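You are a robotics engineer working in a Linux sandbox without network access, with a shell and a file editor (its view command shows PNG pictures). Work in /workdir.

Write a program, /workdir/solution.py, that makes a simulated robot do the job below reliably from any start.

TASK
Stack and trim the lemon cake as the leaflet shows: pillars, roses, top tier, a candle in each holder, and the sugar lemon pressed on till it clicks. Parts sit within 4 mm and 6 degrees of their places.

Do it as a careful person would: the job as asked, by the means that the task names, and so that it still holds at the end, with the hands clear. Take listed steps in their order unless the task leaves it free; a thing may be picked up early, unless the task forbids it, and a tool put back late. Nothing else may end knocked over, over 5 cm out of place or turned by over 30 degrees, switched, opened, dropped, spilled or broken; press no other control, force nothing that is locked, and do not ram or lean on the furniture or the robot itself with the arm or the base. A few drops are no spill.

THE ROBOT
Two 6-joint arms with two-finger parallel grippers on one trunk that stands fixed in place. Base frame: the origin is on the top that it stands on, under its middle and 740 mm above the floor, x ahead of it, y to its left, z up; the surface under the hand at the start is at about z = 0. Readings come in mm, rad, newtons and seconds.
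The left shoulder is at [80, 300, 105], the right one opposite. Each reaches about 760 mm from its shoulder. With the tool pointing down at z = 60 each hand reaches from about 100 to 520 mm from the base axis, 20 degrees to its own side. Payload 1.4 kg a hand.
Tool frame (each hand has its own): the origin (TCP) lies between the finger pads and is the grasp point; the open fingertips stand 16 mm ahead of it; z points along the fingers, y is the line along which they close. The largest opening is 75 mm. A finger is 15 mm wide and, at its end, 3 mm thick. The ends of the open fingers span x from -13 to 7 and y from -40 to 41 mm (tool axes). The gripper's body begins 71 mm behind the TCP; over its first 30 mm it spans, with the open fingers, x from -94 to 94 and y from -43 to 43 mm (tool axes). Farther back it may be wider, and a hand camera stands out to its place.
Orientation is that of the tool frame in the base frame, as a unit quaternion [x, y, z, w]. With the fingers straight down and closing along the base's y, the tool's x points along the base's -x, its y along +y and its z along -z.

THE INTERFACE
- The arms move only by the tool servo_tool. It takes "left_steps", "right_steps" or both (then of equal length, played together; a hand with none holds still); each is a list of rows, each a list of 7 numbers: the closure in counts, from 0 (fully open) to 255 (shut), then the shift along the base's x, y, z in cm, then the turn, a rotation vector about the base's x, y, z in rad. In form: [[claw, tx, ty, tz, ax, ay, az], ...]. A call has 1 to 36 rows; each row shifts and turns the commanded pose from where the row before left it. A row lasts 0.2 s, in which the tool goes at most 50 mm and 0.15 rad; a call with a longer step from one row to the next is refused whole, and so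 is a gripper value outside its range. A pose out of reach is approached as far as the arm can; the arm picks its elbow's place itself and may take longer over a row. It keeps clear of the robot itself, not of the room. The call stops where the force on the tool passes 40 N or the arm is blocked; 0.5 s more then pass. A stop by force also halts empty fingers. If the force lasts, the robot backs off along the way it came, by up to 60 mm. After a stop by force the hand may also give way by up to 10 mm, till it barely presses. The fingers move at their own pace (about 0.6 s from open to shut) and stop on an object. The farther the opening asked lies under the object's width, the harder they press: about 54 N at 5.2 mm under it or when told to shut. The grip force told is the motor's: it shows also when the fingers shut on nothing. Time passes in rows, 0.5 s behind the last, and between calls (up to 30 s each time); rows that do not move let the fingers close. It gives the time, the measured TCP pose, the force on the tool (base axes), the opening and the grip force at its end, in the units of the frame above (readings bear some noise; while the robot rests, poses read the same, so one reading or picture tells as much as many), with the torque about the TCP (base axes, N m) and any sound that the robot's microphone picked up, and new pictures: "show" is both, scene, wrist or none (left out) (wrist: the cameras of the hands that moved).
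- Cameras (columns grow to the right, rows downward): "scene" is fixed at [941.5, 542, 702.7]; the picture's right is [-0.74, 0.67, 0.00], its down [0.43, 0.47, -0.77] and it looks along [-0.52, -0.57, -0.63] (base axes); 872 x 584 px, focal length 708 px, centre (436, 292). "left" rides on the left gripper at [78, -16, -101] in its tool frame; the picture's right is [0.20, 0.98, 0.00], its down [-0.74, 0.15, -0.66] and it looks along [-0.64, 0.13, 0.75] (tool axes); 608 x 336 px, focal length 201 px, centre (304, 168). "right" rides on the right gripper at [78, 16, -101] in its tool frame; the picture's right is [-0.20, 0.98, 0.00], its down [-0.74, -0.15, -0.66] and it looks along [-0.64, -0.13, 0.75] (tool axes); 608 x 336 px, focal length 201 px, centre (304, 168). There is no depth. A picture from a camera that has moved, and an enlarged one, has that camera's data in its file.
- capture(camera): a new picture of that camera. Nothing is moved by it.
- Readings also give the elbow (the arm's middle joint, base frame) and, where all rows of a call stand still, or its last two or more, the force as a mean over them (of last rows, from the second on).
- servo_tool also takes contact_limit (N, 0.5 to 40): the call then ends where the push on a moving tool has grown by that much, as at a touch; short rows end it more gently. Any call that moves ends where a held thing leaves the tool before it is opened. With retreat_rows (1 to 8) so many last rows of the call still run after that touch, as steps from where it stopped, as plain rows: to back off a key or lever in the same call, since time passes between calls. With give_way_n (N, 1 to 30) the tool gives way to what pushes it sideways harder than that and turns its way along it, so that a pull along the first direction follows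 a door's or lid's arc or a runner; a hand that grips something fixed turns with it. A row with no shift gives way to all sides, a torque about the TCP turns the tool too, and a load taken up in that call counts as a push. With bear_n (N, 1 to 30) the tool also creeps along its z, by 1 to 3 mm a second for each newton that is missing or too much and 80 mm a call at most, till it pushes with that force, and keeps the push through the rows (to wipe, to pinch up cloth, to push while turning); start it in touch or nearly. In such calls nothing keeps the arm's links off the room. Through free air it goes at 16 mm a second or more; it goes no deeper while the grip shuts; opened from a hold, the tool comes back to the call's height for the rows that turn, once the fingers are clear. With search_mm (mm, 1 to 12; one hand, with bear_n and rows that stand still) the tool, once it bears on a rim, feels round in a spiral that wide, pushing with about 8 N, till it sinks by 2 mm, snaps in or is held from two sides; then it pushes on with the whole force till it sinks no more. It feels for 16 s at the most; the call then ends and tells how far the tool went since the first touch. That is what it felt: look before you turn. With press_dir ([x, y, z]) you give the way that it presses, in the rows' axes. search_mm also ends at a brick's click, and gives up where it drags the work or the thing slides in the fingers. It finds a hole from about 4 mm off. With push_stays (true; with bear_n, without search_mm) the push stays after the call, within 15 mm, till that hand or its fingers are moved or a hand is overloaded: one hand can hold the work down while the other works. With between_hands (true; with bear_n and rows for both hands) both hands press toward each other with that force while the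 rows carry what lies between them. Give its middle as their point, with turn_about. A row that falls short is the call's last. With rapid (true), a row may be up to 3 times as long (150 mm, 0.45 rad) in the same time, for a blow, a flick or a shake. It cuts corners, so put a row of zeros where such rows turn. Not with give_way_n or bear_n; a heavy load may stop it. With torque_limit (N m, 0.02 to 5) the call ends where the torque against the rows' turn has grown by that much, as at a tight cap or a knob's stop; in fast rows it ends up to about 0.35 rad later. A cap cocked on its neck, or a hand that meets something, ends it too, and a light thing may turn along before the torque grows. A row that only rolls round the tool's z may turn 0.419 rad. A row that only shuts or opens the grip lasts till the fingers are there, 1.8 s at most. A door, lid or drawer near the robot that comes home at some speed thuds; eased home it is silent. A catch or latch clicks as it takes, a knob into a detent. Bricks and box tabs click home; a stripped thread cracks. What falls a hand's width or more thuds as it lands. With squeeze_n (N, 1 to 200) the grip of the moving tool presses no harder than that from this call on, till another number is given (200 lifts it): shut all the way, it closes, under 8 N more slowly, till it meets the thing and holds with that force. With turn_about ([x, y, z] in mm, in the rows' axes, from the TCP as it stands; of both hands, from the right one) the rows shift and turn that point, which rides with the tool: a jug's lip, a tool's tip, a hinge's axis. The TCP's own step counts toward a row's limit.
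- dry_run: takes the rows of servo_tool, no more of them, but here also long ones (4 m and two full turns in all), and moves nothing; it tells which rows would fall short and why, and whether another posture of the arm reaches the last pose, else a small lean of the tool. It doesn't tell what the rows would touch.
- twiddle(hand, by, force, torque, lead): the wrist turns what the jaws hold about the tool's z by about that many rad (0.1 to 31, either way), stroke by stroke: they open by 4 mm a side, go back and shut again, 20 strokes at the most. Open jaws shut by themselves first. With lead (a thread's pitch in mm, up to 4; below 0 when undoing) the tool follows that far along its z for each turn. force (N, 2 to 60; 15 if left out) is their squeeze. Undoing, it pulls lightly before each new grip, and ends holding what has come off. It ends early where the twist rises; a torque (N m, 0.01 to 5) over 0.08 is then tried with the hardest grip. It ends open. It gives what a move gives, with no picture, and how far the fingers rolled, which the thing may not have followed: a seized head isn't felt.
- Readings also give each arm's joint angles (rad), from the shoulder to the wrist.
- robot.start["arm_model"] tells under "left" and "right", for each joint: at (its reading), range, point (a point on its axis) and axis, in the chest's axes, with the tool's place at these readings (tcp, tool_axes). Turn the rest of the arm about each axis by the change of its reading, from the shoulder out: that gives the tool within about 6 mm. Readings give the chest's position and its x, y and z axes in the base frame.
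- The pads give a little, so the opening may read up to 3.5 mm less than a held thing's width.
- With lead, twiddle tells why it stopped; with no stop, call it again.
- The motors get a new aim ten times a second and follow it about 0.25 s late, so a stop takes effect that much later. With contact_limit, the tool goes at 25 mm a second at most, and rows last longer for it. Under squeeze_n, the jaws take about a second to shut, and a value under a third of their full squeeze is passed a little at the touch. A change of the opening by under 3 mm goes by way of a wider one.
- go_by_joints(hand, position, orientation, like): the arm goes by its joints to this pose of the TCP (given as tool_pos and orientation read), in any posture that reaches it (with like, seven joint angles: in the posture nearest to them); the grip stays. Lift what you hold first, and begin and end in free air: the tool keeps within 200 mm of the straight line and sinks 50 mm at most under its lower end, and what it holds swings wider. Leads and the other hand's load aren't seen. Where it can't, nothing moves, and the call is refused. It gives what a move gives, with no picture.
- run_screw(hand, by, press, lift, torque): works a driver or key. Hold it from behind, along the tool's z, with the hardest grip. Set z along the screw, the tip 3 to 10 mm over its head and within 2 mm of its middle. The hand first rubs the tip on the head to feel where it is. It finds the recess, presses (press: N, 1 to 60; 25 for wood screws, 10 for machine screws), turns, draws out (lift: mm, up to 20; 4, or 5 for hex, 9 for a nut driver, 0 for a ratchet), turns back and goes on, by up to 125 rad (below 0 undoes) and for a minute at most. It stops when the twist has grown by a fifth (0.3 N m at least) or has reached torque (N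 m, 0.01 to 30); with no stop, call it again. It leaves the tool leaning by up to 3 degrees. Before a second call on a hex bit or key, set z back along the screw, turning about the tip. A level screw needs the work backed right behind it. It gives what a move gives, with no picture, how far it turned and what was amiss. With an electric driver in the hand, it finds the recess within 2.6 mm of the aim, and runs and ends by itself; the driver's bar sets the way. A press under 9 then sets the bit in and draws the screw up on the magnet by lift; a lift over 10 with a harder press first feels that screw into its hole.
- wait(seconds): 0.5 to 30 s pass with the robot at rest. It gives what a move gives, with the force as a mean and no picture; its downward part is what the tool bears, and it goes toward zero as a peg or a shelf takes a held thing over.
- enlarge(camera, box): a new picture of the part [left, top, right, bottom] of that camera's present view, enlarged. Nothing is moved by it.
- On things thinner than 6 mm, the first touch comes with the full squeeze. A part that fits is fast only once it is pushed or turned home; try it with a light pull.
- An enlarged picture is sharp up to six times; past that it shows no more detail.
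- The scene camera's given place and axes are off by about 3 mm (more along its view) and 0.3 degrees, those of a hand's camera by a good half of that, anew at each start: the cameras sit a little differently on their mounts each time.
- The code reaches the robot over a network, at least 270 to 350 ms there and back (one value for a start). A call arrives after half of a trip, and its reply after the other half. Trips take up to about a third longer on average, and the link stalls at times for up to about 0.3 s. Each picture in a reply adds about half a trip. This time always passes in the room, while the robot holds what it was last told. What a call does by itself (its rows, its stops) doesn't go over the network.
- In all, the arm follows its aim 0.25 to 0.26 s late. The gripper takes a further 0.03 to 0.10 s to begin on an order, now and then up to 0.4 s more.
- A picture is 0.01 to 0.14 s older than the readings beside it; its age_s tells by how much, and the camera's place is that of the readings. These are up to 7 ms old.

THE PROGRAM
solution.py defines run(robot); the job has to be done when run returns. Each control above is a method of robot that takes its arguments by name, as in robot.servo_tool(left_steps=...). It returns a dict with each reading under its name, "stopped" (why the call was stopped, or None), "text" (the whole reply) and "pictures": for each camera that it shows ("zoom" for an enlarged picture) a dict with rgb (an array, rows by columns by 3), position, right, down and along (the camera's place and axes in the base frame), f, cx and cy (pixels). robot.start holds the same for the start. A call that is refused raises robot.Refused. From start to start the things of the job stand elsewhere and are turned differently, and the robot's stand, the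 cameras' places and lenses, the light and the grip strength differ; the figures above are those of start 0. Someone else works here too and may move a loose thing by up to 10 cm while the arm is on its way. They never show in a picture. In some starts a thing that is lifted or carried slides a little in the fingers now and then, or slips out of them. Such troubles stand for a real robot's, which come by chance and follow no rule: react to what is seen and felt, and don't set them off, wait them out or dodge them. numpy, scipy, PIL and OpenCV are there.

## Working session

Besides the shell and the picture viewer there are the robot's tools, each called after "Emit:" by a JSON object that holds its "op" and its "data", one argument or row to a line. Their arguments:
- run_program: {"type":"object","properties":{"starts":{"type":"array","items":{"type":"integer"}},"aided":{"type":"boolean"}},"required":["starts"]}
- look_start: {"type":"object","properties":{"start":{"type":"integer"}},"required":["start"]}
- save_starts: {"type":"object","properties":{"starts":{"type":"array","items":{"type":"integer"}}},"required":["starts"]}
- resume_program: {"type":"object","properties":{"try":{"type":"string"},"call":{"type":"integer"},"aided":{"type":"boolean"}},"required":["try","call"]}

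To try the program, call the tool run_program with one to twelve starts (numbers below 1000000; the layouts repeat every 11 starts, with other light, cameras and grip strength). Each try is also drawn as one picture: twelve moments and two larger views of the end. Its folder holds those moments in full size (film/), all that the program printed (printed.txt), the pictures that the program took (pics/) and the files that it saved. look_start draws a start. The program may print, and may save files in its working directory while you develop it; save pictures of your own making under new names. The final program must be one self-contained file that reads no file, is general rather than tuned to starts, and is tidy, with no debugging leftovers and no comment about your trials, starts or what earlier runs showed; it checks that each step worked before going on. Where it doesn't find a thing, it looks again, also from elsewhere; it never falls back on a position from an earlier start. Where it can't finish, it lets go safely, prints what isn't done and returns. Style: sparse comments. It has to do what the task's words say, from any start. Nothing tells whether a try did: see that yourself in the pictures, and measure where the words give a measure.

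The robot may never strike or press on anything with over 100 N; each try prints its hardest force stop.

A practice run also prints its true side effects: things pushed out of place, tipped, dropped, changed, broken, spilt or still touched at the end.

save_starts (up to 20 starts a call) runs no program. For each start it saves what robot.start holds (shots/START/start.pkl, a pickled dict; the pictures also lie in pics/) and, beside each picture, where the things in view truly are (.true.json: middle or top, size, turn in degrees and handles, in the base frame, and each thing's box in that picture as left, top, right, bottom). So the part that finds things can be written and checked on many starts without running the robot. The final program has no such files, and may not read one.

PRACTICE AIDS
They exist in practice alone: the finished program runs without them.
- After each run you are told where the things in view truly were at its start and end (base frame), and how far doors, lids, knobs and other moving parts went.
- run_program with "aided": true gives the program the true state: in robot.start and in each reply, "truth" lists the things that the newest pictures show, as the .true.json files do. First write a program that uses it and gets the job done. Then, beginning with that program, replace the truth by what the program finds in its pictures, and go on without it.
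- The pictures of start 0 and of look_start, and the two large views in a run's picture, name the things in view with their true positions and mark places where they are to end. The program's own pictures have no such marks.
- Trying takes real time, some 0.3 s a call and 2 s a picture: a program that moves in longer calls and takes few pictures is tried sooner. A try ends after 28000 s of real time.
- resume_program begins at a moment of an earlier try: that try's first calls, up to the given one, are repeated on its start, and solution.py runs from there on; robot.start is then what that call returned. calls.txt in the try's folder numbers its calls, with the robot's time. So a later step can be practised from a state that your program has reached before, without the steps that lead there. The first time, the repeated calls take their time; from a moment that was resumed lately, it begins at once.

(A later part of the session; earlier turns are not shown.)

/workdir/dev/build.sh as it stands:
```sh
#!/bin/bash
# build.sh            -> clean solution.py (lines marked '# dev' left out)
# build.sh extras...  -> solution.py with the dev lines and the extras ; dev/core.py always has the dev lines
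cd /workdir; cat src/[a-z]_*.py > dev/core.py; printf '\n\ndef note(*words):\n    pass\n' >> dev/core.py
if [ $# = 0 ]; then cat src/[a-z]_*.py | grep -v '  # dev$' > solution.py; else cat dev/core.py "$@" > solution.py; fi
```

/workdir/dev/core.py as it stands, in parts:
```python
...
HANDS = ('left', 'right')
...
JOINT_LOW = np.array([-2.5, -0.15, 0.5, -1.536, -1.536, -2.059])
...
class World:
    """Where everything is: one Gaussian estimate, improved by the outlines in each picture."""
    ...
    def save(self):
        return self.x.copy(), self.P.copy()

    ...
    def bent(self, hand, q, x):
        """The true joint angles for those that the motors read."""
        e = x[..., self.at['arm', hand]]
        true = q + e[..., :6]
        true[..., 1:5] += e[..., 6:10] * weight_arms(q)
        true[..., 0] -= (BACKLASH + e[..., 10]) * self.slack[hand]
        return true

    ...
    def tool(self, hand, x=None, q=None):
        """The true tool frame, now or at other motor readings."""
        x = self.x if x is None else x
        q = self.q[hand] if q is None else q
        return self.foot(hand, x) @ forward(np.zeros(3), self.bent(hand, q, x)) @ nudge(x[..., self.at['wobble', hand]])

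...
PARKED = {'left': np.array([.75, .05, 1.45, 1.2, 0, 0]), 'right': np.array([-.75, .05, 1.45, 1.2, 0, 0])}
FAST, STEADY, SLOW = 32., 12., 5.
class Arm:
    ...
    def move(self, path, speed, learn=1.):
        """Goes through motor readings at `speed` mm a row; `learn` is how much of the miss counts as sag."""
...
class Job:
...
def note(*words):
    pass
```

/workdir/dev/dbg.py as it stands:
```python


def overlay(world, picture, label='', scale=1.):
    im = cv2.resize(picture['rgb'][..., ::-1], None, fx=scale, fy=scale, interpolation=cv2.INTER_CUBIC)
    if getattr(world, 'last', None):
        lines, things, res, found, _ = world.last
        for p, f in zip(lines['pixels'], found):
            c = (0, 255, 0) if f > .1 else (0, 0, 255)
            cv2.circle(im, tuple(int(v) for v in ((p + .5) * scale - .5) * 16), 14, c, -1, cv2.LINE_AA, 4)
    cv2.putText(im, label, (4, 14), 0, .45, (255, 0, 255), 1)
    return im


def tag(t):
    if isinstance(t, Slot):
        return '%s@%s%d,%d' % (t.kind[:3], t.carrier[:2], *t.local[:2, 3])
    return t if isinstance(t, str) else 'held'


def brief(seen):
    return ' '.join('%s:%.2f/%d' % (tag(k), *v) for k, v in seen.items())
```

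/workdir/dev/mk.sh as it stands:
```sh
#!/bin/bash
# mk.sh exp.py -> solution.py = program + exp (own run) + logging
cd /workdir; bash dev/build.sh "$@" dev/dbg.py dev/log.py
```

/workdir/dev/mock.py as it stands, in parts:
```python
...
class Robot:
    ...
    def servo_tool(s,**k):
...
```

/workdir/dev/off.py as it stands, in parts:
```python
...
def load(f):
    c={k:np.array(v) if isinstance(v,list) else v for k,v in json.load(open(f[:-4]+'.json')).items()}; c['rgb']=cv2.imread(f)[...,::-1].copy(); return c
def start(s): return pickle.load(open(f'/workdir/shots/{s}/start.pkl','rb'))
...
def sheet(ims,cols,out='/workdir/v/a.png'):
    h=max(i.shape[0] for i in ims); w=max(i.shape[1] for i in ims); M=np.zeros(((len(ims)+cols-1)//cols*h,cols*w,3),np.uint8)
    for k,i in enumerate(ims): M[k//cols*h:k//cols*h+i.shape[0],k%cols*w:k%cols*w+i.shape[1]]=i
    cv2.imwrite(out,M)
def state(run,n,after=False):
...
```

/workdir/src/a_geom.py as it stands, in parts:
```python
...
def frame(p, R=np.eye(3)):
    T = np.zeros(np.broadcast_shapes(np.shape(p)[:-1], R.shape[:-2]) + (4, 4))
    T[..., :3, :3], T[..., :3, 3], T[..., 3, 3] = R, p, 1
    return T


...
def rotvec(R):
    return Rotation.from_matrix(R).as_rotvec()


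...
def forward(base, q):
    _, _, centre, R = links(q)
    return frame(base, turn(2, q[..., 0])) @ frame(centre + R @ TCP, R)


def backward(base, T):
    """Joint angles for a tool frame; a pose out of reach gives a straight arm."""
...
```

```bash
cd /workdir/dev; cat > postures.py <<'E'
from off import *
import re
rows=[]
for d in sorted(sum([glob.glob(f'/workdir/runs/{a}*') for a in sys.argv[1:]],[])):
    mv={}
    for l in open(d+'/moves.txt'):
        p=l.split('|'); c,h=p[0].split()[:2]; mv[int(c),h]=(np.array(p[4].split()[1:],float),np.array(p[5].split()[1:],float))
    w=World(start(0)); done=set()
    for l in open(d+'/log.txt'):
        x=l.split()
        if len(x)>4 and x[2]=='obs' and x[4] in HANDS:
            c=int(x[0]); h=x[4]
            if c in done or (c-1,h[0]) not in mv: continue
            done.add(c)
            W=pickle.load(open(f'{d}/s{int(x[3]):03d}.pkl','rb')); q=W[0]['q'][h]; w.slack=W[0]['slack']; t=w.bent(h,q,W[5]); eq,sag=mv[c-1,h[0]]
            rows.append([int(d.split('start')[1]),c,h=='left',*q,*t,*(eq-sag)])
R=np.array(rows); np.save('/tmp/post.npy',R); print(R.shape)
E
python postures.py 017 019 020; python - <<'E'
import numpy as np
np.set_printoptions(precision=2,suppress=True,linewidth=200)
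R=np.load('/tmp/post.npy')
print('lag percentiles',np.percentile(R[:,15:],[.1,1,50,99,99.9],axis=0).round())
for s in np.unique(R[:,0]):
  for h in (0,1):
    r=R[(R[:,0]==s)&(R[:,2]==h)&(R[:,6]>1.3)]
    if len(r):
        k=r[:,6].argmax(); print(int(s),'rl'[h],'n',len(r),'q',r[k,3:9],'true4 %.2f'%r[k,12],'lag',r[k,15:].round(), 'minlag4',r[:,18].min())
E
```

```text
(3653, 21)
lag percentiles [[  -9. -312.  -51. -295. -105. -341.]
 [  -5.  -48.  -30. -118.  -31.  -15.]
 [   0.    2.   -1.    2.   -1.    0.]
 [  18.   23.   63.   50.    8.   22.]
 [  27.   31.  805.  127.   37.   49.]]
34 r n 1 q [ 0.29  0.54  1.41  1.43 -1.23  1.8 ] true4 1.42 lag [-3.  1. -7.  9.  4. -3.] minlag4 9.0
35 l n 5 q [-0.33  0.22  1.12  1.39 -0.02 -0.02] true4 1.37 lag [ 4.  0.  7. -7.  4.  6.] minlag4 -13.0
39 r n 3 q [ 0.25  0.91  0.78  1.37  1.09 -1.51] true4 1.38 lag [-1.  0.  4.  1.  2. 10.] minlag4 -5.0
39 l n 1 q [-0.61  0.79  0.47  1.32 -0.59  0.64] true4 1.29 lag [  1.  39. -82.  48.   0.   0.] minlag4 48.0
41 l n 1 q [ 0.18  0.54  1.48  1.38 -0.83  1.85] true4 1.36 lag [-10.  -8.  11. -16.   7. -21.] minlag4 -16.0
43 l n 4 q [-0.63  0.31  1.    1.36 -0.05  0.05] true4 1.39 lag [ 8.  5. -6.  2. -8.  7.] minlag4 0.0
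45 r n 1 q [ 0.29  0.54  1.43  1.42 -1.23  1.8 ] true4 1.42 lag [-4. -4. 14. -8.  3. -5.] minlag4 -8.0
45 l n 3 q [-0.11  1.07  0.59  1.35 -0.78 -1.67] true4 1.41 lag [ 1. 12. -9.  9.  2.  1.] minlag4 -10.0
46 l n 5 q [-0.45  0.14  1.22  1.38 -0.01 -0.06] true4 1.36 lag [ 2.  8. -7. 13. -3.  2.] minlag4 -4.0
48 r n 5 q [ 0.22  0.94  0.62  1.41  0.87 -1.39] true4 1.47 lag [ -1.  13. -30. -60.   1.  -3.] minlag4 -112.0
48 l n 10 q [-1.04  0.93  0.5   1.54  0.89  1.77] true4 1.59 lag [  3.  23. -37. -75.  -2.   3.] minlag4 -347.0
49 r n 1 q [ 0.36  0.82  0.69  1.3  -0.25  0.84] true4 1.38 lag [-1. -5. 10. -4. -4. -1.] minlag4 -4.0
50 l n 1 q [-0.06  0.88  0.84  1.31 -0.71  1.35] true4 1.29 lag [  4.  -7.   4. -11.  -4.  -4.] minlag4 -11.0
52 l n 60 q [-0.3   0.65  0.81  1.48 -0.51 -1.96] true4 1.46 lag [  4. -10.  18.  -8.  -3.   1.] minlag4 -24.0
54 l n 3 q [-0.63  0.3   1.    1.36 -0.03  0.01] true4 1.40 lag [-4. -1.  1. -8.  1. -5.] minlag4 -8.0
56 l n 5 q [-0.14  1.05  0.52  1.34 -1.12  1.39] true4 1.39 lag [ -1.  -9.   5. -13.   2.  -3.] minlag4 -157.0
57 r n 1 q [ 0.53  0.45  1.46  1.4  -1.03  1.71] true4 1.41 lag [-3. -3.  3. -3.  3.  3.] minlag4 -3.0
57 l n 7 q [-0.33  0.21  1.13  1.37 -0.01 -0.05] true4 1.36 lag [-4. -7. 12. -8.  1.  1.] minlag4 -8.0
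59 r n 30 q [ 0.2   0.92  0.7   1.41  0.9  -1.41] true4 1.47 lag [ -1. -10. -10. -28.   6.  -3.] minlag4 -139.0
60 l n 1 q [-0.38  0.53  1.55  1.33  0.93 -1.86] true4 1.26 lag [  1.   2.   4. -10.  -3.   4.] minlag4 -10.0
61 r n 1 q [ 0.38  0.58  0.82  1.35  0.93 -1.12] true4 1.36 lag [ 2. -5. 17.  6. -3.  1.] minlag4 6.0
61 l n 1 q [-0.35  0.96  0.63  1.34 -0.97  1.26] true4 1.32 lag [ 1. -3. 10. -2. -2.  1.] minlag4 -2.0
63 l n 1 q [ 0.22  0.53  1.55  1.32 -0.93  1.82] true4 1.30 lag [  1.  10. -12.   5.   1.   3.] minlag4 5.0
64 l n 3 q [-0.33  0.96  0.57  1.35 -0.87  1.33] true4 1.39 lag [-2. -1. -3. -8.  1. -5.] minlag4 -8.0
65 l n 9 q [-0.61  0.48  0.76  1.39 -0.24  0.41] true4 1.42 lag [  0.  13. -26.  12.   4.   0.] minlag4 -9.0
```

```bash
cd /workdir; sed -n 195,199p runs/020_start59/calls.txt | cut -c1-300; python - <<'E'
import pickle
s=pickle.load(open('shots/4/start.pkl','rb')); print(s['arm_model']['right']['range'], s['arm_model']['right']['at'])
E
d=runs/020_start56; awk '$1>=205 && $1<=232' $d/moves.txt | cut -c1-150; cd dev; python - <<'E'
from off import *
sheet([cv2.imread('/workdir/runs/020_start59/o%03d.jpg'%n) for n in (108,114)]+[cv2.imread(sorted(glob.glob('/workdir/runs/020_start59/film/*'))[5])],2)
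E
```

```text
195 337.8 s enlarge
196 339.4 s servo_tool
197 340.5 s servo_tool
198 341.7 s servo_tool
199 342.0 s enlarge
[[-2.58309, 3.01942], [-1.53589, 2.05949], [0.0, 0.0], [0.03491, 3.05433], [-1.53589, 1.53589], [0.03491, 3.10669], [-2.05949, 2.05949]] [0.00716, 0.45274, 0.0, 1.28526, 1.42244, 1.56608, 0.00716]
205 l L0.7 | want -0.1 0.2 55.0 | miss 0.3 0.2 -1.0 | dq 0 53 -306 253 -0 0 | eq 1 -3 10 -9 -0 0 | sag 0 -5 7 -5 -4 1 | F -2 1 -2
206 l L0.7 | want -8.5 2.3 6.4 | miss 0.1 -1.1 0.3 | dq 49 -577 1140 -1267 -93 -193 | eq -2 2 -6 6 -3 4 | sag -0 -3 0 1 -4 1 | F 1 -1 1
209 l L0.5 | want -0.4 1.6 -54.3 | miss 0.2 0.6 -0.1 | dq 1 72 162 -242 9 -8 | eq 0 -0 -1 2 3 -1 | sag 1 -4 4 -4 -2 -2 | F 0 1 0
211 l L0.5 | want -0.5 -3.2 -23.4 | miss 0.1 1.1 0.7 | dq -8 52 57 -117 3 -0 | eq 3 -2 4 -5 -2 1 | sag 1 -4 4 -5 -4 -2 | F -1 0 1
212 l L0.4 | want 0.2 -0.5 -1.7 | miss -0.3 0.9 -0.4 | dq -1 5 -4 4 -0 -0 | eq 1 -1 1 2 1 -2 | sag -1 -3 3 -2 -2 -2 | F -1 -0 -1
215 l L0.7 | want 0.1 0.2 24.1 | miss -0.9 0.2 -1.3 | dq 1 -52 -52 104 -0 0 | eq -0 -1 5 -3 1 -2 | sag -1 -2 2 -3 -3 -2 | F -0 0 -1
216 l L0.7 | want 0.2 0.4 40.1 | miss 0.9 -0.4 -0.7 | dq 1 -65 -105 169 -0 0 | eq 0 5 -1 -5 -1 2 | sag -1 -2 -2 -1 -3 -1 | F -0 0 -0
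217 l L0.7 | want 59.7 -55.9 8.0 | miss -0.1 -0.7 3.8 | dq 147 878 -1392 1278 -1074 1088 | eq -1 -6 0 -6 -2 -5 | sag -1 -5 -1 3 -2 -2 | F 2 0 1
220 l L0.5 | want 4.0 13.2 -57.2 | miss 0.3 -0.5 4.1 | dq -11 158 -205 251 194 180 | eq -1 -10 4 -6 1 -1 | sag -0 -1 -1 7 -1 2 | F -4 1 0
222 l L0.4 | want 6.7 0.6 -6.0 | miss 2.0 -0.6 -1.1 | dq 3 55 -81 18 -2 -12 | eq 1 -3 16 -23 -6 -2 | sag 0 4 -3 10 -2 2 | F -3 0 -0
223 l L0.4 | want -2.8 1.1 0.7 | miss 1.0 -0.3 -2.5 | dq 0 -18 28 -2 6 -1 | eq -0 27 -43 24 0 5 | sag 0 6 -10 19 1 3 | F 2 1 -0
224 l L0.4 | want -1.3 0.2 2.4 | miss -4.7 0.6 -5.0 | dq 0 -32 55 -30 -1 -5 | eq -0 -11 37 -1 1 -7 | sag 0 -5 8 10 1 1 | F 4 0 0
226 l L0.4 | want -1.8 -4.9 -0.5 | miss 1.1 0.1 1.3 | dq -10 -135 270 -243 9 -125 | eq 1 7 -17 10 -2 4 | sag 0 -0 -7 10 0 4 | F 4 0 0
227 l L0.4 | want -1.2 2.4 0.5 | miss -1.5 0.3 -1.5 | dq 4 -40 74 -57 1 -11 | eq -1 1 0 10 3 7 | sag -0 -3 -0 6 1 2 | F 3 0 0
228 l L0.4 | want 1.5 0.4 1.8 | miss -0.8 0.4 -1.5 | dq 2 -6 9 -18 -3 -8 | eq -0 1 1 4 3 -6 | sag 0 -4 -0 2 -0 -0 | F -4 0 -2
230 l L0.4 | want 1.5 0.4 1.3 | miss 0.1 -0.4 -0.2 | dq -0 -5 4 -13 7 -10 | eq -0 3 -4 3 -3 3 | sag 0 -4 -1 0 -2 2 | F -2 -0 -1
231 l L0.4 | want -0.1 0.5 0.2 | miss 0.2 -0.9 -0.3 | dq 0 -4 5 -3 3 -3 | eq -2 -1 2 -5 4 -3 | sag 0 -6 1 -1 -1 1 | F 5 0 -0
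232 l L0.4 | want -0.3 0.7 0.3 | miss -1.1 0.7 -1.7 | dq 2 0 -1 4 -4 3 | eq 1 -4 13 -5 0 -3 | sag 1 -5 0 1 -2 2 | F -5 -0 -1
```

View /workdir/v/a.png

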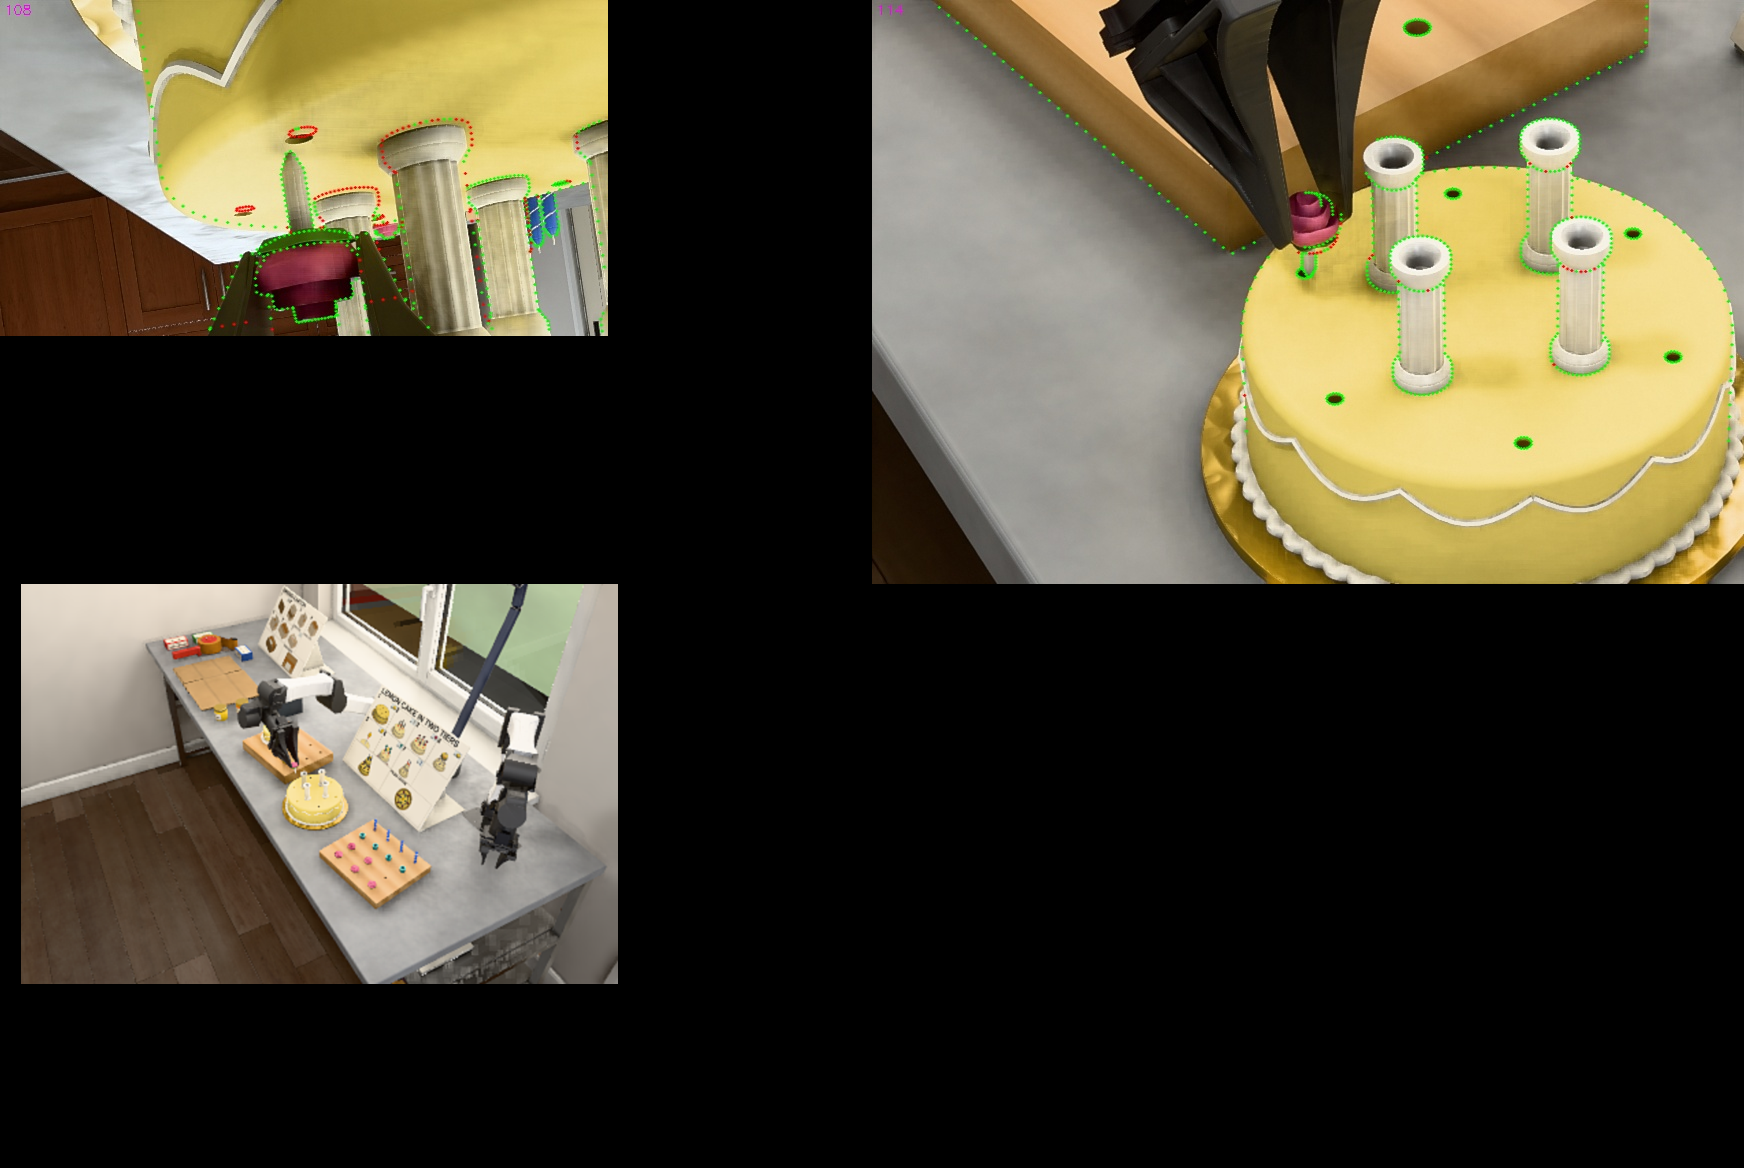

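```bash
cd /workdir; cat > dev/exp_wrist.py <<'E'


def run(robot):
    job = Job(robot); w = job.world
    for hand, arm in job.arms.items():
        up = np.maximum(w.q[hand] - [0, .25, 0, 0, 0, 0], JOINT_LOW + .1)
        arm.move([up, PARKED[hand]], FAST, .7)
    for hand, s in (('right', -1), ('left', 1)):
        arm = job.arms[hand]
        for j5 in (0, .5, .87, 1.2, -.5, -.87, -1.2):
            for j6 in (-1.9, -1.4, -.7, 0, .7, 1.4, 1.9):
                q = np.array([.5 * s, .2, 1.0, 1.1, j5, j6])
                arm.move([q], FAST, 0); q[3] = 1.52
                arm.move([q], STEADY, 0)
                note('W', hand, j5, j6, w.q[hand], np.array(arm.reply[hand + '_joint angles']), arm.reply[hand + '_moment'])
E
bash dev/mk.sh dev/exp_wrist.py
```

```text
(no output)
```

Emit:
{"op": "run_program", "data": {
  "starts": [59]
}}

```text
start 59: the program ran to its end; ended at 698 s after 206 calls; force stops 0; side effects: none; picture: runs/021_start59/film.png
truly, at the start (base frame, mm): bottom cake tier middle [489.0, -43.0, 33.0], turned 73.0 degrees; cake pillar middle [427.0, -294.0, 49.0], turned 101.0 degrees; cake pillar middle [417.0, -240.0, 49.0], turned 101.0 degrees; cake pillar middle [368.0, -306.0, 49.0], turned 101.0 degrees; cake pillar middle [358.0, -252.0, 49.0], turned 101.0 degrees; sugar rose middle [539.0, 196.0, 25.0], turned 101.0 degrees; sugar rose middle [526.0, 265.0, 25.0], turned 101.0 degrees; sugar rose middle [513.0, 334.0, 25.0], turned 101.0 degrees; sugar rose middle [490.0, 187.0, 25.0], turned 101.0 degrees; sugar rose middle [477.0, 256.0, 25.0], turned 101.0 degrees; sugar rose middle [464.0, 325.0, 25.0], turned 101.0 degrees; top cake tier middle [456.0, -396.0, 82.0], turned 101.0 degrees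; candle holder middle [440.0, 165.0, 22.0], turned 101.0 degrees; cake candle middle [391.0, 156.0, 38.0], turned 101.0 degrees; candle holder middle [430.0, 219.0, 22.0], turned 101.0 degrees; cake candle middle [380.0, 210.0, 38.0], turned 101.0 degrees
truly, at the end (base frame, mm): bottom cake tier middle [489.0, -43.0, 33.0], turned 73.0 degrees; cake pillar middle [427.0, -294.0, 49.0], turned 101.0 degrees; cake pillar middle [417.0, -240.0, 49.0], turned 101.0 degrees; cake pillar middle [368.0, -306.0, 49.0], turned 101.0 degrees; cake pillar middle [358.0, -252.0, 49.0], turned 101.0 degrees; sugar rose middle [539.0, 196.0, 25.0], turned 101.0 degrees; sugar rose middle [526.0, 265.0, 25.0], turned 101.0 degrees; sugar rose middle [513.0, 334.0, 25.0], turned 101.0 degrees; sugar rose middle [490.0, 187.0, 25.0], turned 101.0 degrees; sugar rose middle [477.0, 256.0, 25.0], turned 101.0 degrees; sugar rose middle [464.0, 325.0, 25.0], turned 101.0 degrees; top cake tier middle [456.0, -396.0, 82.0], turned 101.0 degrees; candle holder middle [440.0, 165.0, 22.0], turned 101.0 degrees; cake candle middle [391.0, 156.0, 38.0], turned 101.0 degrees; candle holder middle [430.0, 219.0, 22.0], turned 101.0 degrees; cake candle middle [380.0, 210.0, 38.0], turned 101.0 degrees
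real 654 s
```

```bash
cd /workdir; grep REPLY runs/021_start59/log.txt | head -5; grep " W " runs/021_start59/log.txt | tr -d '[]' | awk '{k=$4" "$5; if(k!=p){printf "\n%s:",k; p=k}; printf " %5.2f", $10}'; echo; grep " W " runs/021_start59/log.txt | sed -n '15,21p' | cut -c1-150
```

```text
right 0:  1.51  1.51  1.51  1.51  1.51  1.51  1.51
right 0.50:  1.51  1.52  1.52  1.52  1.52  1.52  1.52
right 0.87:  1.52  1.52  1.52  1.53  1.52  1.51  1.52
right 1.20:  1.52  1.51  1.52  1.52  1.53  1.53  1.51
right -0.50:  1.50  1.50  1.50  1.50  1.51  1.50  1.51
right -0.87:  1.49  1.49  1.49  1.49  1.49  1.49  1.49
right -1.20:  1.47  1.47  1.47  1.47  1.47  1.46  1.47
left 0:  1.52  1.52  1.52  1.52  1.52  1.52  1.52
left 0.50:  1.52  1.51  1.51  1.52  1.52  1.52  1.52
left 0.87:  1.50  1.51  1.51  1.51  1.52  1.51  1.51
left 1.20:  1.50  1.51  1.50  1.52  1.51  1.52  1.51
left -0.50:  1.51  1.52  1.52  1.52  1.52  1.52  1.51
left -0.87:  1.52  1.52  1.52  1.52  1.51  1.52  1.52
left -1.20:  1.50  1.50  1.52  1.51  1.53  1.53  1.51
  34   116 W right 0.87 -1.90 [-0.5   0.2   1.    1.52  0.87 -1.9 ] [-0.5   0.2   0.    1.    1.51  0.7  -1.9 ] [-0.02 -0.03  0.  ]
  36   122 W right 0.87 -1.40 [-0.51  0.2   1.    1.52  0.87 -1.4 ] [-0.51  0.2   0.    1.    1.52  0.7  -1.4 ] [-0.02 -0.03 -0.05]
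  38   127 W right 0.87 -0.70 [-0.5   0.21  0.99  1.52  0.87 -0.7 ] [-0.5   0.2   0.    0.99  1.52  0.7  -0.7 ] [-0.03 -0.01  0.  ]
  40   133 W right 0.87 0 [-0.5   0.21  0.99  1.53  0.87 -0.  ] [-0.5   0.21  0.    0.99  1.53  0.7  -0.  ] [ 0.   -0.04  0.01]
  42   139 W right 0.87 0.70 [-0.5   0.2   1.    1.52  0.87  0.7 ] [-0.5   0.2   0.    1.    1.52  0.7   0.7 ] [ 0.02  0.01 -0.01]
  44   145 W right 0.87 1.40 [-0.5   0.2   1.    1.51  0.87  1.4 ] [-0.5   0.2   0.    1.    1.51  0.7   1.4 ] [ 0.01 -0.06  0.02]
  46   150 W right 0.87 1.90 [-0.5   0.2   1.    1.52  0.87  1.9 ] [-0.5   0.2   0.    1.    1.51  0.7   1.9 ] [ 0.   -0.01  0.  ]
```

```bash
cd /workdir; cat > solution.py <<'E'
import numpy as np, cv2
np.set_printoptions(precision=2, suppress=True, linewidth=200)
def run(robot):
    def show(tag, r):
        print(tag, np.array(r['right_tool_pos']), np.array(r['right_joint angles']), np.array(r['right_ft_force']), np.array(r['right_moment']), [l for l in r['text'].split('\n') if not l.startswith(('left', 'right', 'time', 'chest'))])
    show('start', robot.start)
    p = robot.enlarge(camera='scene', box=[190, 110, 490, 311])['pictures']['zoom']
    cv2.imwrite('z0.png', p['rgb'][..., ::-1])
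    for k in range(3):
        show('up', robot.servo_tool(right_steps=[[255, 0, 0, 1, 0, 0, 0]] * 2))
    for k in range(3):
        show('back', robot.servo_tool(right_steps=[[255, -1, 0, 0, 0, 0, 0]] * 2))
E
```

```text
(no output)
```

Emit:
{"op": "resume_program", "data": {
  "try": "020_start59",
  "call": 197
}}

```text
start 59: the program ran to its end; ended at 349 s after 7 calls; force stops 0; side effects: ck rose5 is still touched; picture: runs/022_start59/film.png
truly, at the start (base frame, mm): bottom cake tier middle [489.0, -43.0, 33.0], turned 73.0 degrees; cake pillar middle [427.0, -294.0, 49.0], turned 101.0 degrees; cake pillar middle [417.0, -240.0, 49.0], turned 101.0 degrees; cake pillar middle [368.0, -306.0, 49.0], turned 101.0 degrees; cake pillar middle [358.0, -252.0, 49.0], turned 101.0 degrees; sugar rose middle [539.0, 196.0, 25.0], turned 101.0 degrees; sugar rose middle [526.0, 265.0, 25.0], turned 101.0 degrees; sugar rose middle [513.0, 334.0, 25.0], turned 101.0 degrees; sugar rose middle [490.0, 187.0, 25.0], turned 101.0 degrees; sugar rose middle [477.0, 256.0, 25.0], turned 101.0 degrees; sugar rose middle [464.0, 325.0, 25.0], turned 101.0 degrees; top cake tier middle [456.0, -396.0, 82.0], turned 101.0 degrees; candle holder middle [440.0, 165.0, 22.0], turned 101.0 degrees; cake candle middle [391.0, 156.0, 38.0], turned 101.0 degrees; candle holder middle [430.0, 219.0, 22.0], turned 101.0 degrees; cake candle middle [380.0, 210.0, 38.0], turned 101.0 degrees
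truly, at the end (base frame, mm): bottom cake tier middle [489.0, -43.0, 33.0], turned 73.0 degrees; cake pillar middle [525.0, -24.0, 79.0], turned -132.0 degrees; cake pillar middle [508.0, -78.0, 79.0], turned 97.0 degrees; cake pillar middle [470.0, -7.0, 79.0], turned 66.0 degrees; cake pillar middle [454.0, -61.0, 79.0], turned 48.0 degrees; sugar rose middle [539.0, 196.0, 25.0], turned 101.0 degrees; sugar rose middle [526.0, 265.0, 25.0], turned 101.0 degrees; sugar rose middle [513.0, 334.0, 25.0], turned 101.0 degrees; sugar rose middle [490.0, 187.0, 25.0], turned 101.0 degrees; sugar rose middle [477.0, 256.0, 25.0], turned 101.0 degrees; sugar rose middle [449.0, -98.0, 115.0], turned 175.0 degrees; top cake tier middle [456.0, -396.0, 82.0], turned 101.0 degrees; candle holder middle [440.0, 165.0, 22.0], turned 101.0 degrees; cake candle middle [391.0, 156.0, 38.0], turned 101.0 degrees; candle holder middle [430.0, 219.0, 22.0], turned 101.0 degrees; cake candle middle [380.0, 210.0, 38.0], turned 101.0 degrees
start [542.7 -95.7 111. ] [ 0.21  0.96  0.    0.58  1.4   0.7  -1.4 ] [-7.6  0.6 -3.2] [ 0.14 -0.35  0.01] []
up [542.1 -94.7 116.8] [ 0.21  0.95  0.    0.58  1.4   0.7  -1.4 ] [ 0.4  1.1 -1.2] [ 0.09 -0.33 -0.02] []
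up [538.3 -94.5 130. ] [ 0.21  0.92  0.    0.58  1.41  0.7  -1.38] [ 1.5  0.6 -0.8] [ 0.05 -0.31  0.01] []
up [532.9 -94.8 135.7] [ 0.21  0.9   0.    0.6   1.41  0.7  -1.36] [-0.6  0.4 -1.4] [ 0.05 -0.26  0.05] []
back [490.4 -99.4 137.8] [ 0.22  0.74  0.    0.87  1.4   0.7  -1.35] [ 4.1 -0.6  0.9] [ 0.    0.04 -0.01] []
back [469.2 -98.7 134.8] [ 0.24  0.63  0.    1.06  1.31  0.7  -1.33] [ 0.4 -0.3  0.6] [-0.05 -0.01  0.  ] []
back [449.2 -99.1 133.9] [ 0.25  0.53  0.    1.22  1.24  0.7  -1.31] [2.7 0.7 0.4] [-0.02  0.07  0.05] []
```

```bash
cd /workdir; ls runs/022_start59 | head; cp runs/022_start59/z0.png v/a.png
```

```text
calls.txt
film
film.png
pics
printed.txt
solution.py
z0.png
```

View /workdir/v/a.png

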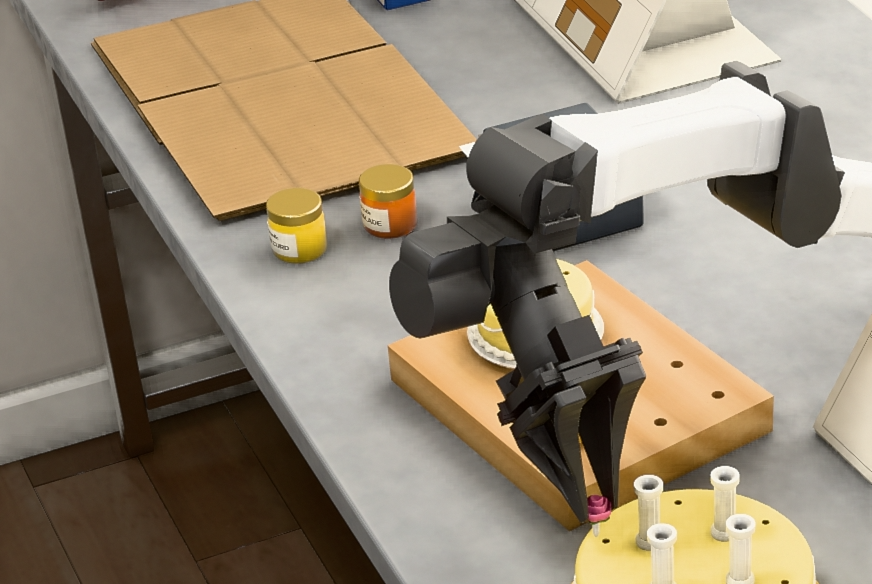

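```bash
cd /workdir; cat src/a_geom.py > solution.py; cat >> solution.py <<'E'

np.set_printoptions(precision=2, suppress=True, linewidth=200)
def run(robot):
    base = np.array([60., -300, 0])
    def show(tag, r):
        print(tag, np.array(r['right_tool_pos']), np.array(r['right_joint angles']), np.array(r['right_ft_force']), np.array(r['right_moment']), [l for l in r['text'].split('\n') if not l.startswith(('left_', 'right_', 'time', 'chest', 'left joints', 'right joints'))])
        return backward(base, frame(r['right_tool_pos'], Rotation.from_quat(r['right_orientation']).as_matrix()))
    q = show('start', robot.start)
    print(robot.dry_run(right_steps=[[255, 0, 0, 0, 0, 0, 0], [255, 0, 0, 2, 0, 0, 0], [255, 0, 0, 2, 0, 0, 0]])['text'])
    c = q + [0, 0, 0, .125, 0, 0]
    def step(tag, d):
        nonlocal c
        A, B = forward(base, c), forward(base, c + d); c = c + d
        row = np.r_[(B - A)[:3, 3] / 10, rotvec(B[:3, :3] @ A[:3, :3].T)] / 4
        show(tag, robot.servo_tool(right_steps=[[255, *map(float, row)]] * 4))
    step('lift', np.array([0, -.1, 0, 0, 0, 0]))
    step('lift', np.array([0, -.1, 0, 0, 0, 0]))
    step('j4-', np.array([0, 0, 0, -.1, 0, 0]))
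    step('j4-', np.array([0, 0, 0, -.1, 0, 0]))
    step('j4+', np.array([0, 0, 0, .1, 0, 0]))
    step('j4+', np.array([0, 0, 0, .1, 0, 0]))
    step('j3+', np.array([0, -.1, .1, 0, 0, 0]))
    step('j3+', np.array([0, -.1, .1, 0, 0, 0]))
    step('j3+', np.array([0, -.1, .1, 0, 0, 0]))
E
```

```text
(no output)
```

Emit:
{"op": "resume_program", "data": {
  "try": "020_start59",
  "call": 197
}}

```text
start 59: the program ran to its end; ended at 356 s after 10 calls; force stops 0; side effects: ck rose5 is still touched; picture: runs/023_start59/film.png
truly, at the start (base frame, mm): bottom cake tier middle [489.0, -43.0, 33.0], turned 73.0 degrees; cake pillar middle [427.0, -294.0, 49.0], turned 101.0 degrees; cake pillar middle [417.0, -240.0, 49.0], turned 101.0 degrees; cake pillar middle [368.0, -306.0, 49.0], turned 101.0 degrees; cake pillar middle [358.0, -252.0, 49.0], turned 101.0 degrees; sugar rose middle [539.0, 196.0, 25.0], turned 101.0 degrees; sugar rose middle [526.0, 265.0, 25.0], turned 101.0 degrees; sugar rose middle [513.0, 334.0, 25.0], turned 101.0 degrees; sugar rose middle [490.0, 187.0, 25.0], turned 101.0 degrees; sugar rose middle [477.0, 256.0, 25.0], turned 101.0 degrees; sugar rose middle [464.0, 325.0, 25.0], turned 101.0 degrees; top cake tier middle [456.0, -396.0, 82.0], turned 101.0 degrees; candle holder middle [440.0, 165.0, 22.0], turned 101.0 degrees; cake candle middle [391.0, 156.0, 38.0], turned 101.0 degrees; candle holder middle [430.0, 219.0, 22.0], turned 101.0 degrees; cake candle middle [380.0, 210.0, 38.0], turned 101.0 degrees
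truly, at the end (base frame, mm): bottom cake tier middle [489.0, -43.0, 33.0], turned 73.0 degrees; cake pillar middle [525.0, -24.0, 79.0], turned -132.0 degrees; cake pillar middle [508.0, -78.0, 79.0], turned 103.0 degrees; cake pillar middle [470.0, -7.0, 79.0], turned 66.0 degrees; cake pillar middle [454.0, -61.0, 79.0], turned 48.0 degrees; sugar rose middle [539.0, 196.0, 25.0], turned 101.0 degrees; sugar rose middle [526.0, 265.0, 25.0], turned 101.0 degrees; sugar rose middle [513.0, 334.0, 25.0], turned 101.0 degrees; sugar rose middle [490.0, 187.0, 25.0], turned 101.0 degrees; sugar rose middle [477.0, 256.0, 25.0], turned 101.0 degrees; sugar rose middle [457.0, -110.0, 227.0], turned 176.0 degrees; top cake tier middle [456.0, -396.0, 82.0], turned 101.0 degrees; candle holder middle [440.0, 165.0, 22.0], turned 101.0 degrees; cake candle middle [391.0, 156.0, 38.0], turned 101.0 degrees; candle holder middle [430.0, 219.0, 22.0], turned 101.0 degrees; cake candle middle [380.0, 210.0, 38.0], turned 101.0 degrees
start [542.7 -95.7 111. ] [ 0.21  0.96  0.    0.58  1.4   0.7  -1.4 ] [-7.6  0.6 -3.2] [ 0.14 -0.35  0.01] []
right hand would fall short: row 2, 3 (row 2: joint 4 at its end (1 is at the shoulder); short by 11.0 mm and 0.017 rad; no clear posture reaches the last pose from here; it does with the tool turned by [0.0, -0.175, -0.192] rad about the base axes)
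lift [534.  -95.4 155.4] [ 0.21  0.86  0.    0.6   1.41  0.7  -1.4 ] [-4.6  0.4 -3. ] [ 0.07 -0.31 -0.01] []
lift [525.5 -98.3 203.7] [ 0.21  0.76  0.    0.59  1.43  0.7  -1.4 ] [3.2 0.6 0. ] [ 0.05 -0.21 -0.01] []
j4- [532.3 -96.6 212.8] [ 0.21  0.77  0.    0.56  1.41  0.7  -1.4 ] [-2.9  0.  -2.5] [ 0.   -0.1   0.03] []
j4- [541.1 -94.2 215.7] [ 0.21  0.76  0.    0.57  1.35  0.7  -1.4 ] [-0.3 -0.9 -1. ] [0.   0.04 0.  ] []
j4+ [528.1 -97.5 207.5] [ 0.21  0.76  0.    0.58  1.42  0.7  -1.4 ] [2.5 0.  1.5] [-0.05 -0.04  0.  ] []
j4+ [528.9 -97.  209.9] [ 0.21  0.76  0.    0.57  1.42  0.7  -1.4 ] [-5.7  1.5 -2.5] [ 0.05 -0.33  0.02] []
j3+ [ 506.8 -102.4  223.5] [ 0.21  0.68  0.    0.66  1.45  0.7  -1.4 ] [3.9 1.4 1.7] [ 0.08 -0.2  -0.02] []
j3+ [ 478.6 -106.8  237. ] [ 0.21  0.57  0.    0.77  1.46  0.7  -1.4 ] [0.6 0.3 0.3] [ 0.03 -0.14  0.02] []
j3+ [ 453.2 -112.7  248.4] [ 0.21  0.47  0.    0.88  1.48  0.7  -1.39] [-1.2  0.4 -1.2] [ 0.01 -0.14 -0.01] []
```

```bash
cd /workdir/dev; python - <<'E'
from off import *
w,name,pic,a=state('020_start59',119,True)
for q in ([.21,.96,.58,1.40,.87,-1.4],[.21,.86,.6,1.41,.87,-1.4],[.21,.76,.58,1.425,.87,-1.4],[.21,.68,.66,1.45,.87,-1.4],[.21,.57,.77,1.46,.87,-1.4],[.21,.47,.88,1.48,.87,-1.4],[-.5,.2,1,1.52,.87,-1.4],[-.5,.2,1,1.52,0,-1.4],[-.5,.2,1,1.49,-.87,-1.4],[-.5,.2,1,1.47,-1.2,0]):
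    print(np.array(q), backward(w.base['right'],w.tool('right',q=np.array(q))))
print(w.x[w.at['arm','right']], w.x[w.at['foot','right']])
d=glob.glob('/workdir/runs/020_start56*')[0]
for l in open(d+'/log.txt'):
    x=l.split()
    if len(x)>4 and x[2]=='obs' and x[4]=='left' and 215<int(x[0])<292 and int(x[3])%3==0:
        w,_,_,_=state('020_start56',int(x[3]),True); print(x[0],w.q['left'],backward(w.base['left'],w.tool('left')))
E
```

```text
[ 0.21  0.96  0.58  1.4   0.87 -1.4 ] [ 0.2   1.04  0.45  1.51  0.87 -1.41]
[ 0.21  0.86  0.6   1.41  0.87 -1.4 ] [ 0.2   0.93  0.49  1.5   0.87 -1.41]
[ 0.21  0.76  0.58  1.43  0.87 -1.4 ] [ 0.21  0.82  0.49  1.51  0.87 -1.41]
[ 0.21  0.68  0.66  1.45  0.87 -1.4 ] [ 0.2   0.73  0.6   1.52  0.87 -1.41]
[ 0.21  0.57  0.77  1.46  0.87 -1.4 ] [ 0.2   0.61  0.73  1.52  0.87 -1.41]
[ 0.21  0.47  0.88  1.48  0.87 -1.4 ] [ 0.2   0.5   0.85  1.53  0.87 -1.41]
[-0.5   0.2   1.    1.52  0.87 -1.4 ] [-0.48  0.2   1.01  1.53  0.86 -1.38]
[-0.5   0.2   1.    1.52  0.   -1.4 ] [-0.49  0.21  1.    1.55 -0.01 -1.39]
[-0.5   0.2   1.    1.49 -0.87 -1.4 ] [-0.49  0.22  0.99  1.54 -0.88 -1.4 ]
[-0.5   0.2   1.    1.47 -1.2   0.  ] [-0.49  0.25  0.95  1.58 -1.21  0.04]
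[-0.   -0.    0.    0.06  0.   -0.01  0.01 -0.   -0.    0.01 -0.  ] [-3.5  -0.45 -2.1  -0.   -0.   -0.  ]
219 [-0.13  0.9   0.72  1.09 -1.32  1.21] [-0.12  0.97  0.61  1.17 -1.33  1.18]
221 [-0.14  1.05  0.52  1.34 -1.12  1.39] [-0.13  1.1   0.44  1.41 -1.13  1.37]
225 [-0.13  1.07  0.53  1.32 -1.12  1.37] [-0.13  1.22  0.24  1.5  -1.13  1.33]
229 [-0.14  0.9   0.87  1.03 -1.11  1.23] [-0.13  0.96  0.76  1.13 -1.13  1.24]
233 [-0.14  0.89  0.88  1.01 -1.11  1.21] [-0.13  0.96  0.75  1.13 -1.12  1.23]
240 [-0.14  0.87  0.93  0.95 -1.13  1.21] [-0.13  0.93  0.83  1.04 -1.14  1.21]
242 [-0.14  0.87  0.92  0.98 -1.12  1.21] [-0.13  0.94  0.8   1.08 -1.14  1.22]
247 [-0.14  0.86  0.93  0.95 -1.13  1.2 ] [-0.13  0.93  0.83  1.05 -1.15  1.2 ]
255 [-0.13  0.86  0.97  0.92 -1.14  1.2 ] [-0.12  0.92  0.86  1.02 -1.16  1.2 ]
259 [-0.13  0.86  0.94  0.94 -1.14  1.21] [-0.12  0.93  0.84  1.03 -1.16  1.2 ]
264 [-0.13  0.85  0.96  0.92 -1.16  1.2 ] [-0.12  0.92  0.85  1.02 -1.17  1.2 ]
269 [-0.13  0.85  0.98  0.89 -1.16  1.19] [-0.13  0.91  0.87  0.98 -1.18  1.17]
271 [-0.13  0.85  0.98  0.89 -1.17  1.19] [-0.12  0.91  0.88  0.98 -1.18  1.18]
276 [-0.13  0.84  0.98  0.9  -1.19  1.2 ] [-0.12  0.9   0.88  0.97 -1.2   1.18]
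281 [-0.12  0.85  0.99  0.89 -1.19  1.22] [-0.11  0.92  0.89  0.97 -1.2   1.19]
285 [-0.12  0.85  1.    0.89 -1.19  1.22] [-0.11  0.92  0.88  0.98 -1.2   1.2 ]
290 [-0.12  0.84  1.    0.89 -1.19  1.21] [-0.12  0.9   0.9   0.96 -1.2   1.18]
```

```bash
cd /workdir; d=runs/020_start56; awk '$1>=215 && $1<=340' $d/log.txt | grep -v "leaflet\|check \| grip " | awk '/obs/{n=$4; next} /look/{next} {$2=""; print n, $0}' | cut -c1-120 | head -60
```

```text
 216  place 14.67
 216  travel left 0.00
119 225  hover [0.83 3.17 1.3 ]
121 229  hover [-1.73 -0.55 -1.07]
123 233  hover [-1.21 0.94 -2.28]
125 237  hover [ 0.88 -0.44 0.1 ]
125 239  entered [ 0.54 -1.72 5.12] [ 2.4 -0.1 2.7]
130 243  ACROSS 0.00 0 [ 0.24 -0.26 -0. 0. ]
132 247  hover [-0.14 0.8 -0.28]
134 251  hover [ 1.16 -0.8 0.38]
136 255  hover [-1.26 0.54 -3.64]
138 259  hover [0.05 0.73 1.47]
138 261  entered [ 1.24 -1.08 4.31] [0.1 0.2 2.4]
143 265  ACROSS 0.00 0 [ 0.34 -0.32 -0. 0. ]
145 269  hover [ 1.17 -0.33 1.83]
147 271  hover [-0.76 -0.11 0.06]
147 273  entered [ 1.08 -1.83 4.78] [3. 0.7 2. ]
152 277  ACROSS 0.00 0 [ 0.3 -0.27 -0. 0. ]
154 281  hover [ 2.23 -0.08 -0.84]
156 285  hover [-0.05 -0.3 0.13]
156 287  entered [ 0.77 -1.86 4.4 ] [0.8 0.7 2.2]
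161 291  ACROSS 0.00 0 [ 0.24 -0.22 -0. 0. ]
161 291  TROUBLE the rose does not go in
161 292  travel left 0.00
162 294  place 10.77
162 294  travel left 0.00
170 303  hover [0.26 0.13 1.23]
170 305  entered [-0.02 -0.52 3.81] [-4.3 -0.4 0.3]
175 309  ACROSS 0.00 0 [ 0.06 -0.05 -0. 0. ]
177 313  hover [-1.3 -0.25 -1.59]
179 317  hover [-0.52 0.26 0.96]
179 319  entered [-1.23 -1.59 4.34] [-3.8 0.6 0.8]
184 323  ACROSS 0.00 0 [ 0. -0. -0. 0.]
186 327  hover [ 1.17 -0.57 -0.52]
188 331  hover [ 0.15 -1.09 -3.57]
191 335  TROUBLE the cake is not seen where it should be
191 336  travel left 0.00
192 338  place 0.00
192 338  travel left 0.00
```

```bash
cd /workdir/dev; python - <<'E'
from off import *
d='/workdir/runs/020_start56/'
ims=[]
for n in (124,126,169,171): 
    o=cv2.imread(d+'o%03d.jpg'%n); ims.append(o)
for n in (124,126):
    k=pickle.load(open(d+'s%03d.pkl'%n,'rb'))[3]; ims.append(cv2.imread(d+'i%03d.png'%k))
sheet(ims,3)
E
awk '$1>=233 && $1<=243' ../runs/020_start56/log.txt | cut -c1-110
```

```text
 233   378   obs 122 left 3.5
 233   378 look left 0.73 167.00 0.89 131.00 0.00 0
 233   378   obs 123 left 4.4
 233   378 grip 0.89 131.00 0.87 130.00 0.18
 233   378 hover [-1.21  0.94 -2.28]
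 237   382   obs 124 left 3.9
 237   382 look left 0.73 169.00 0.89 131.00 0.00 0
 237   382   obs 125 left 3.6
 237   382 grip 0.89 131.00 0.85 130.00 0.38
 237   382 hover [ 0.88 -0.44  0.1 ]
 239   386 entered [ 0.54 -1.72  5.12] [ 2.4 -0.1  2.7]
 240   386   obs 126 left 2.9
 240   386 look left 0.80 111.00 0.80 128.00 0.00 0
 240   386   obs 127 left 2.8
 240   386 grip 0.80 128.00 0.80 127.00 0.11
 242   387   obs 128 left 3.3
 242   387 look left 0.72 170.00 0.87 129.00 0.00 0
 242   387   obs 129 left 3.3
 242   387 grip 0.87 129.00 0.86 128.00 0.10
 243   387   obs 130 scene 0.5
 243   387 ACROSS 0.00 0 [ 0.24 -0.26 -0.    0.  ]
```

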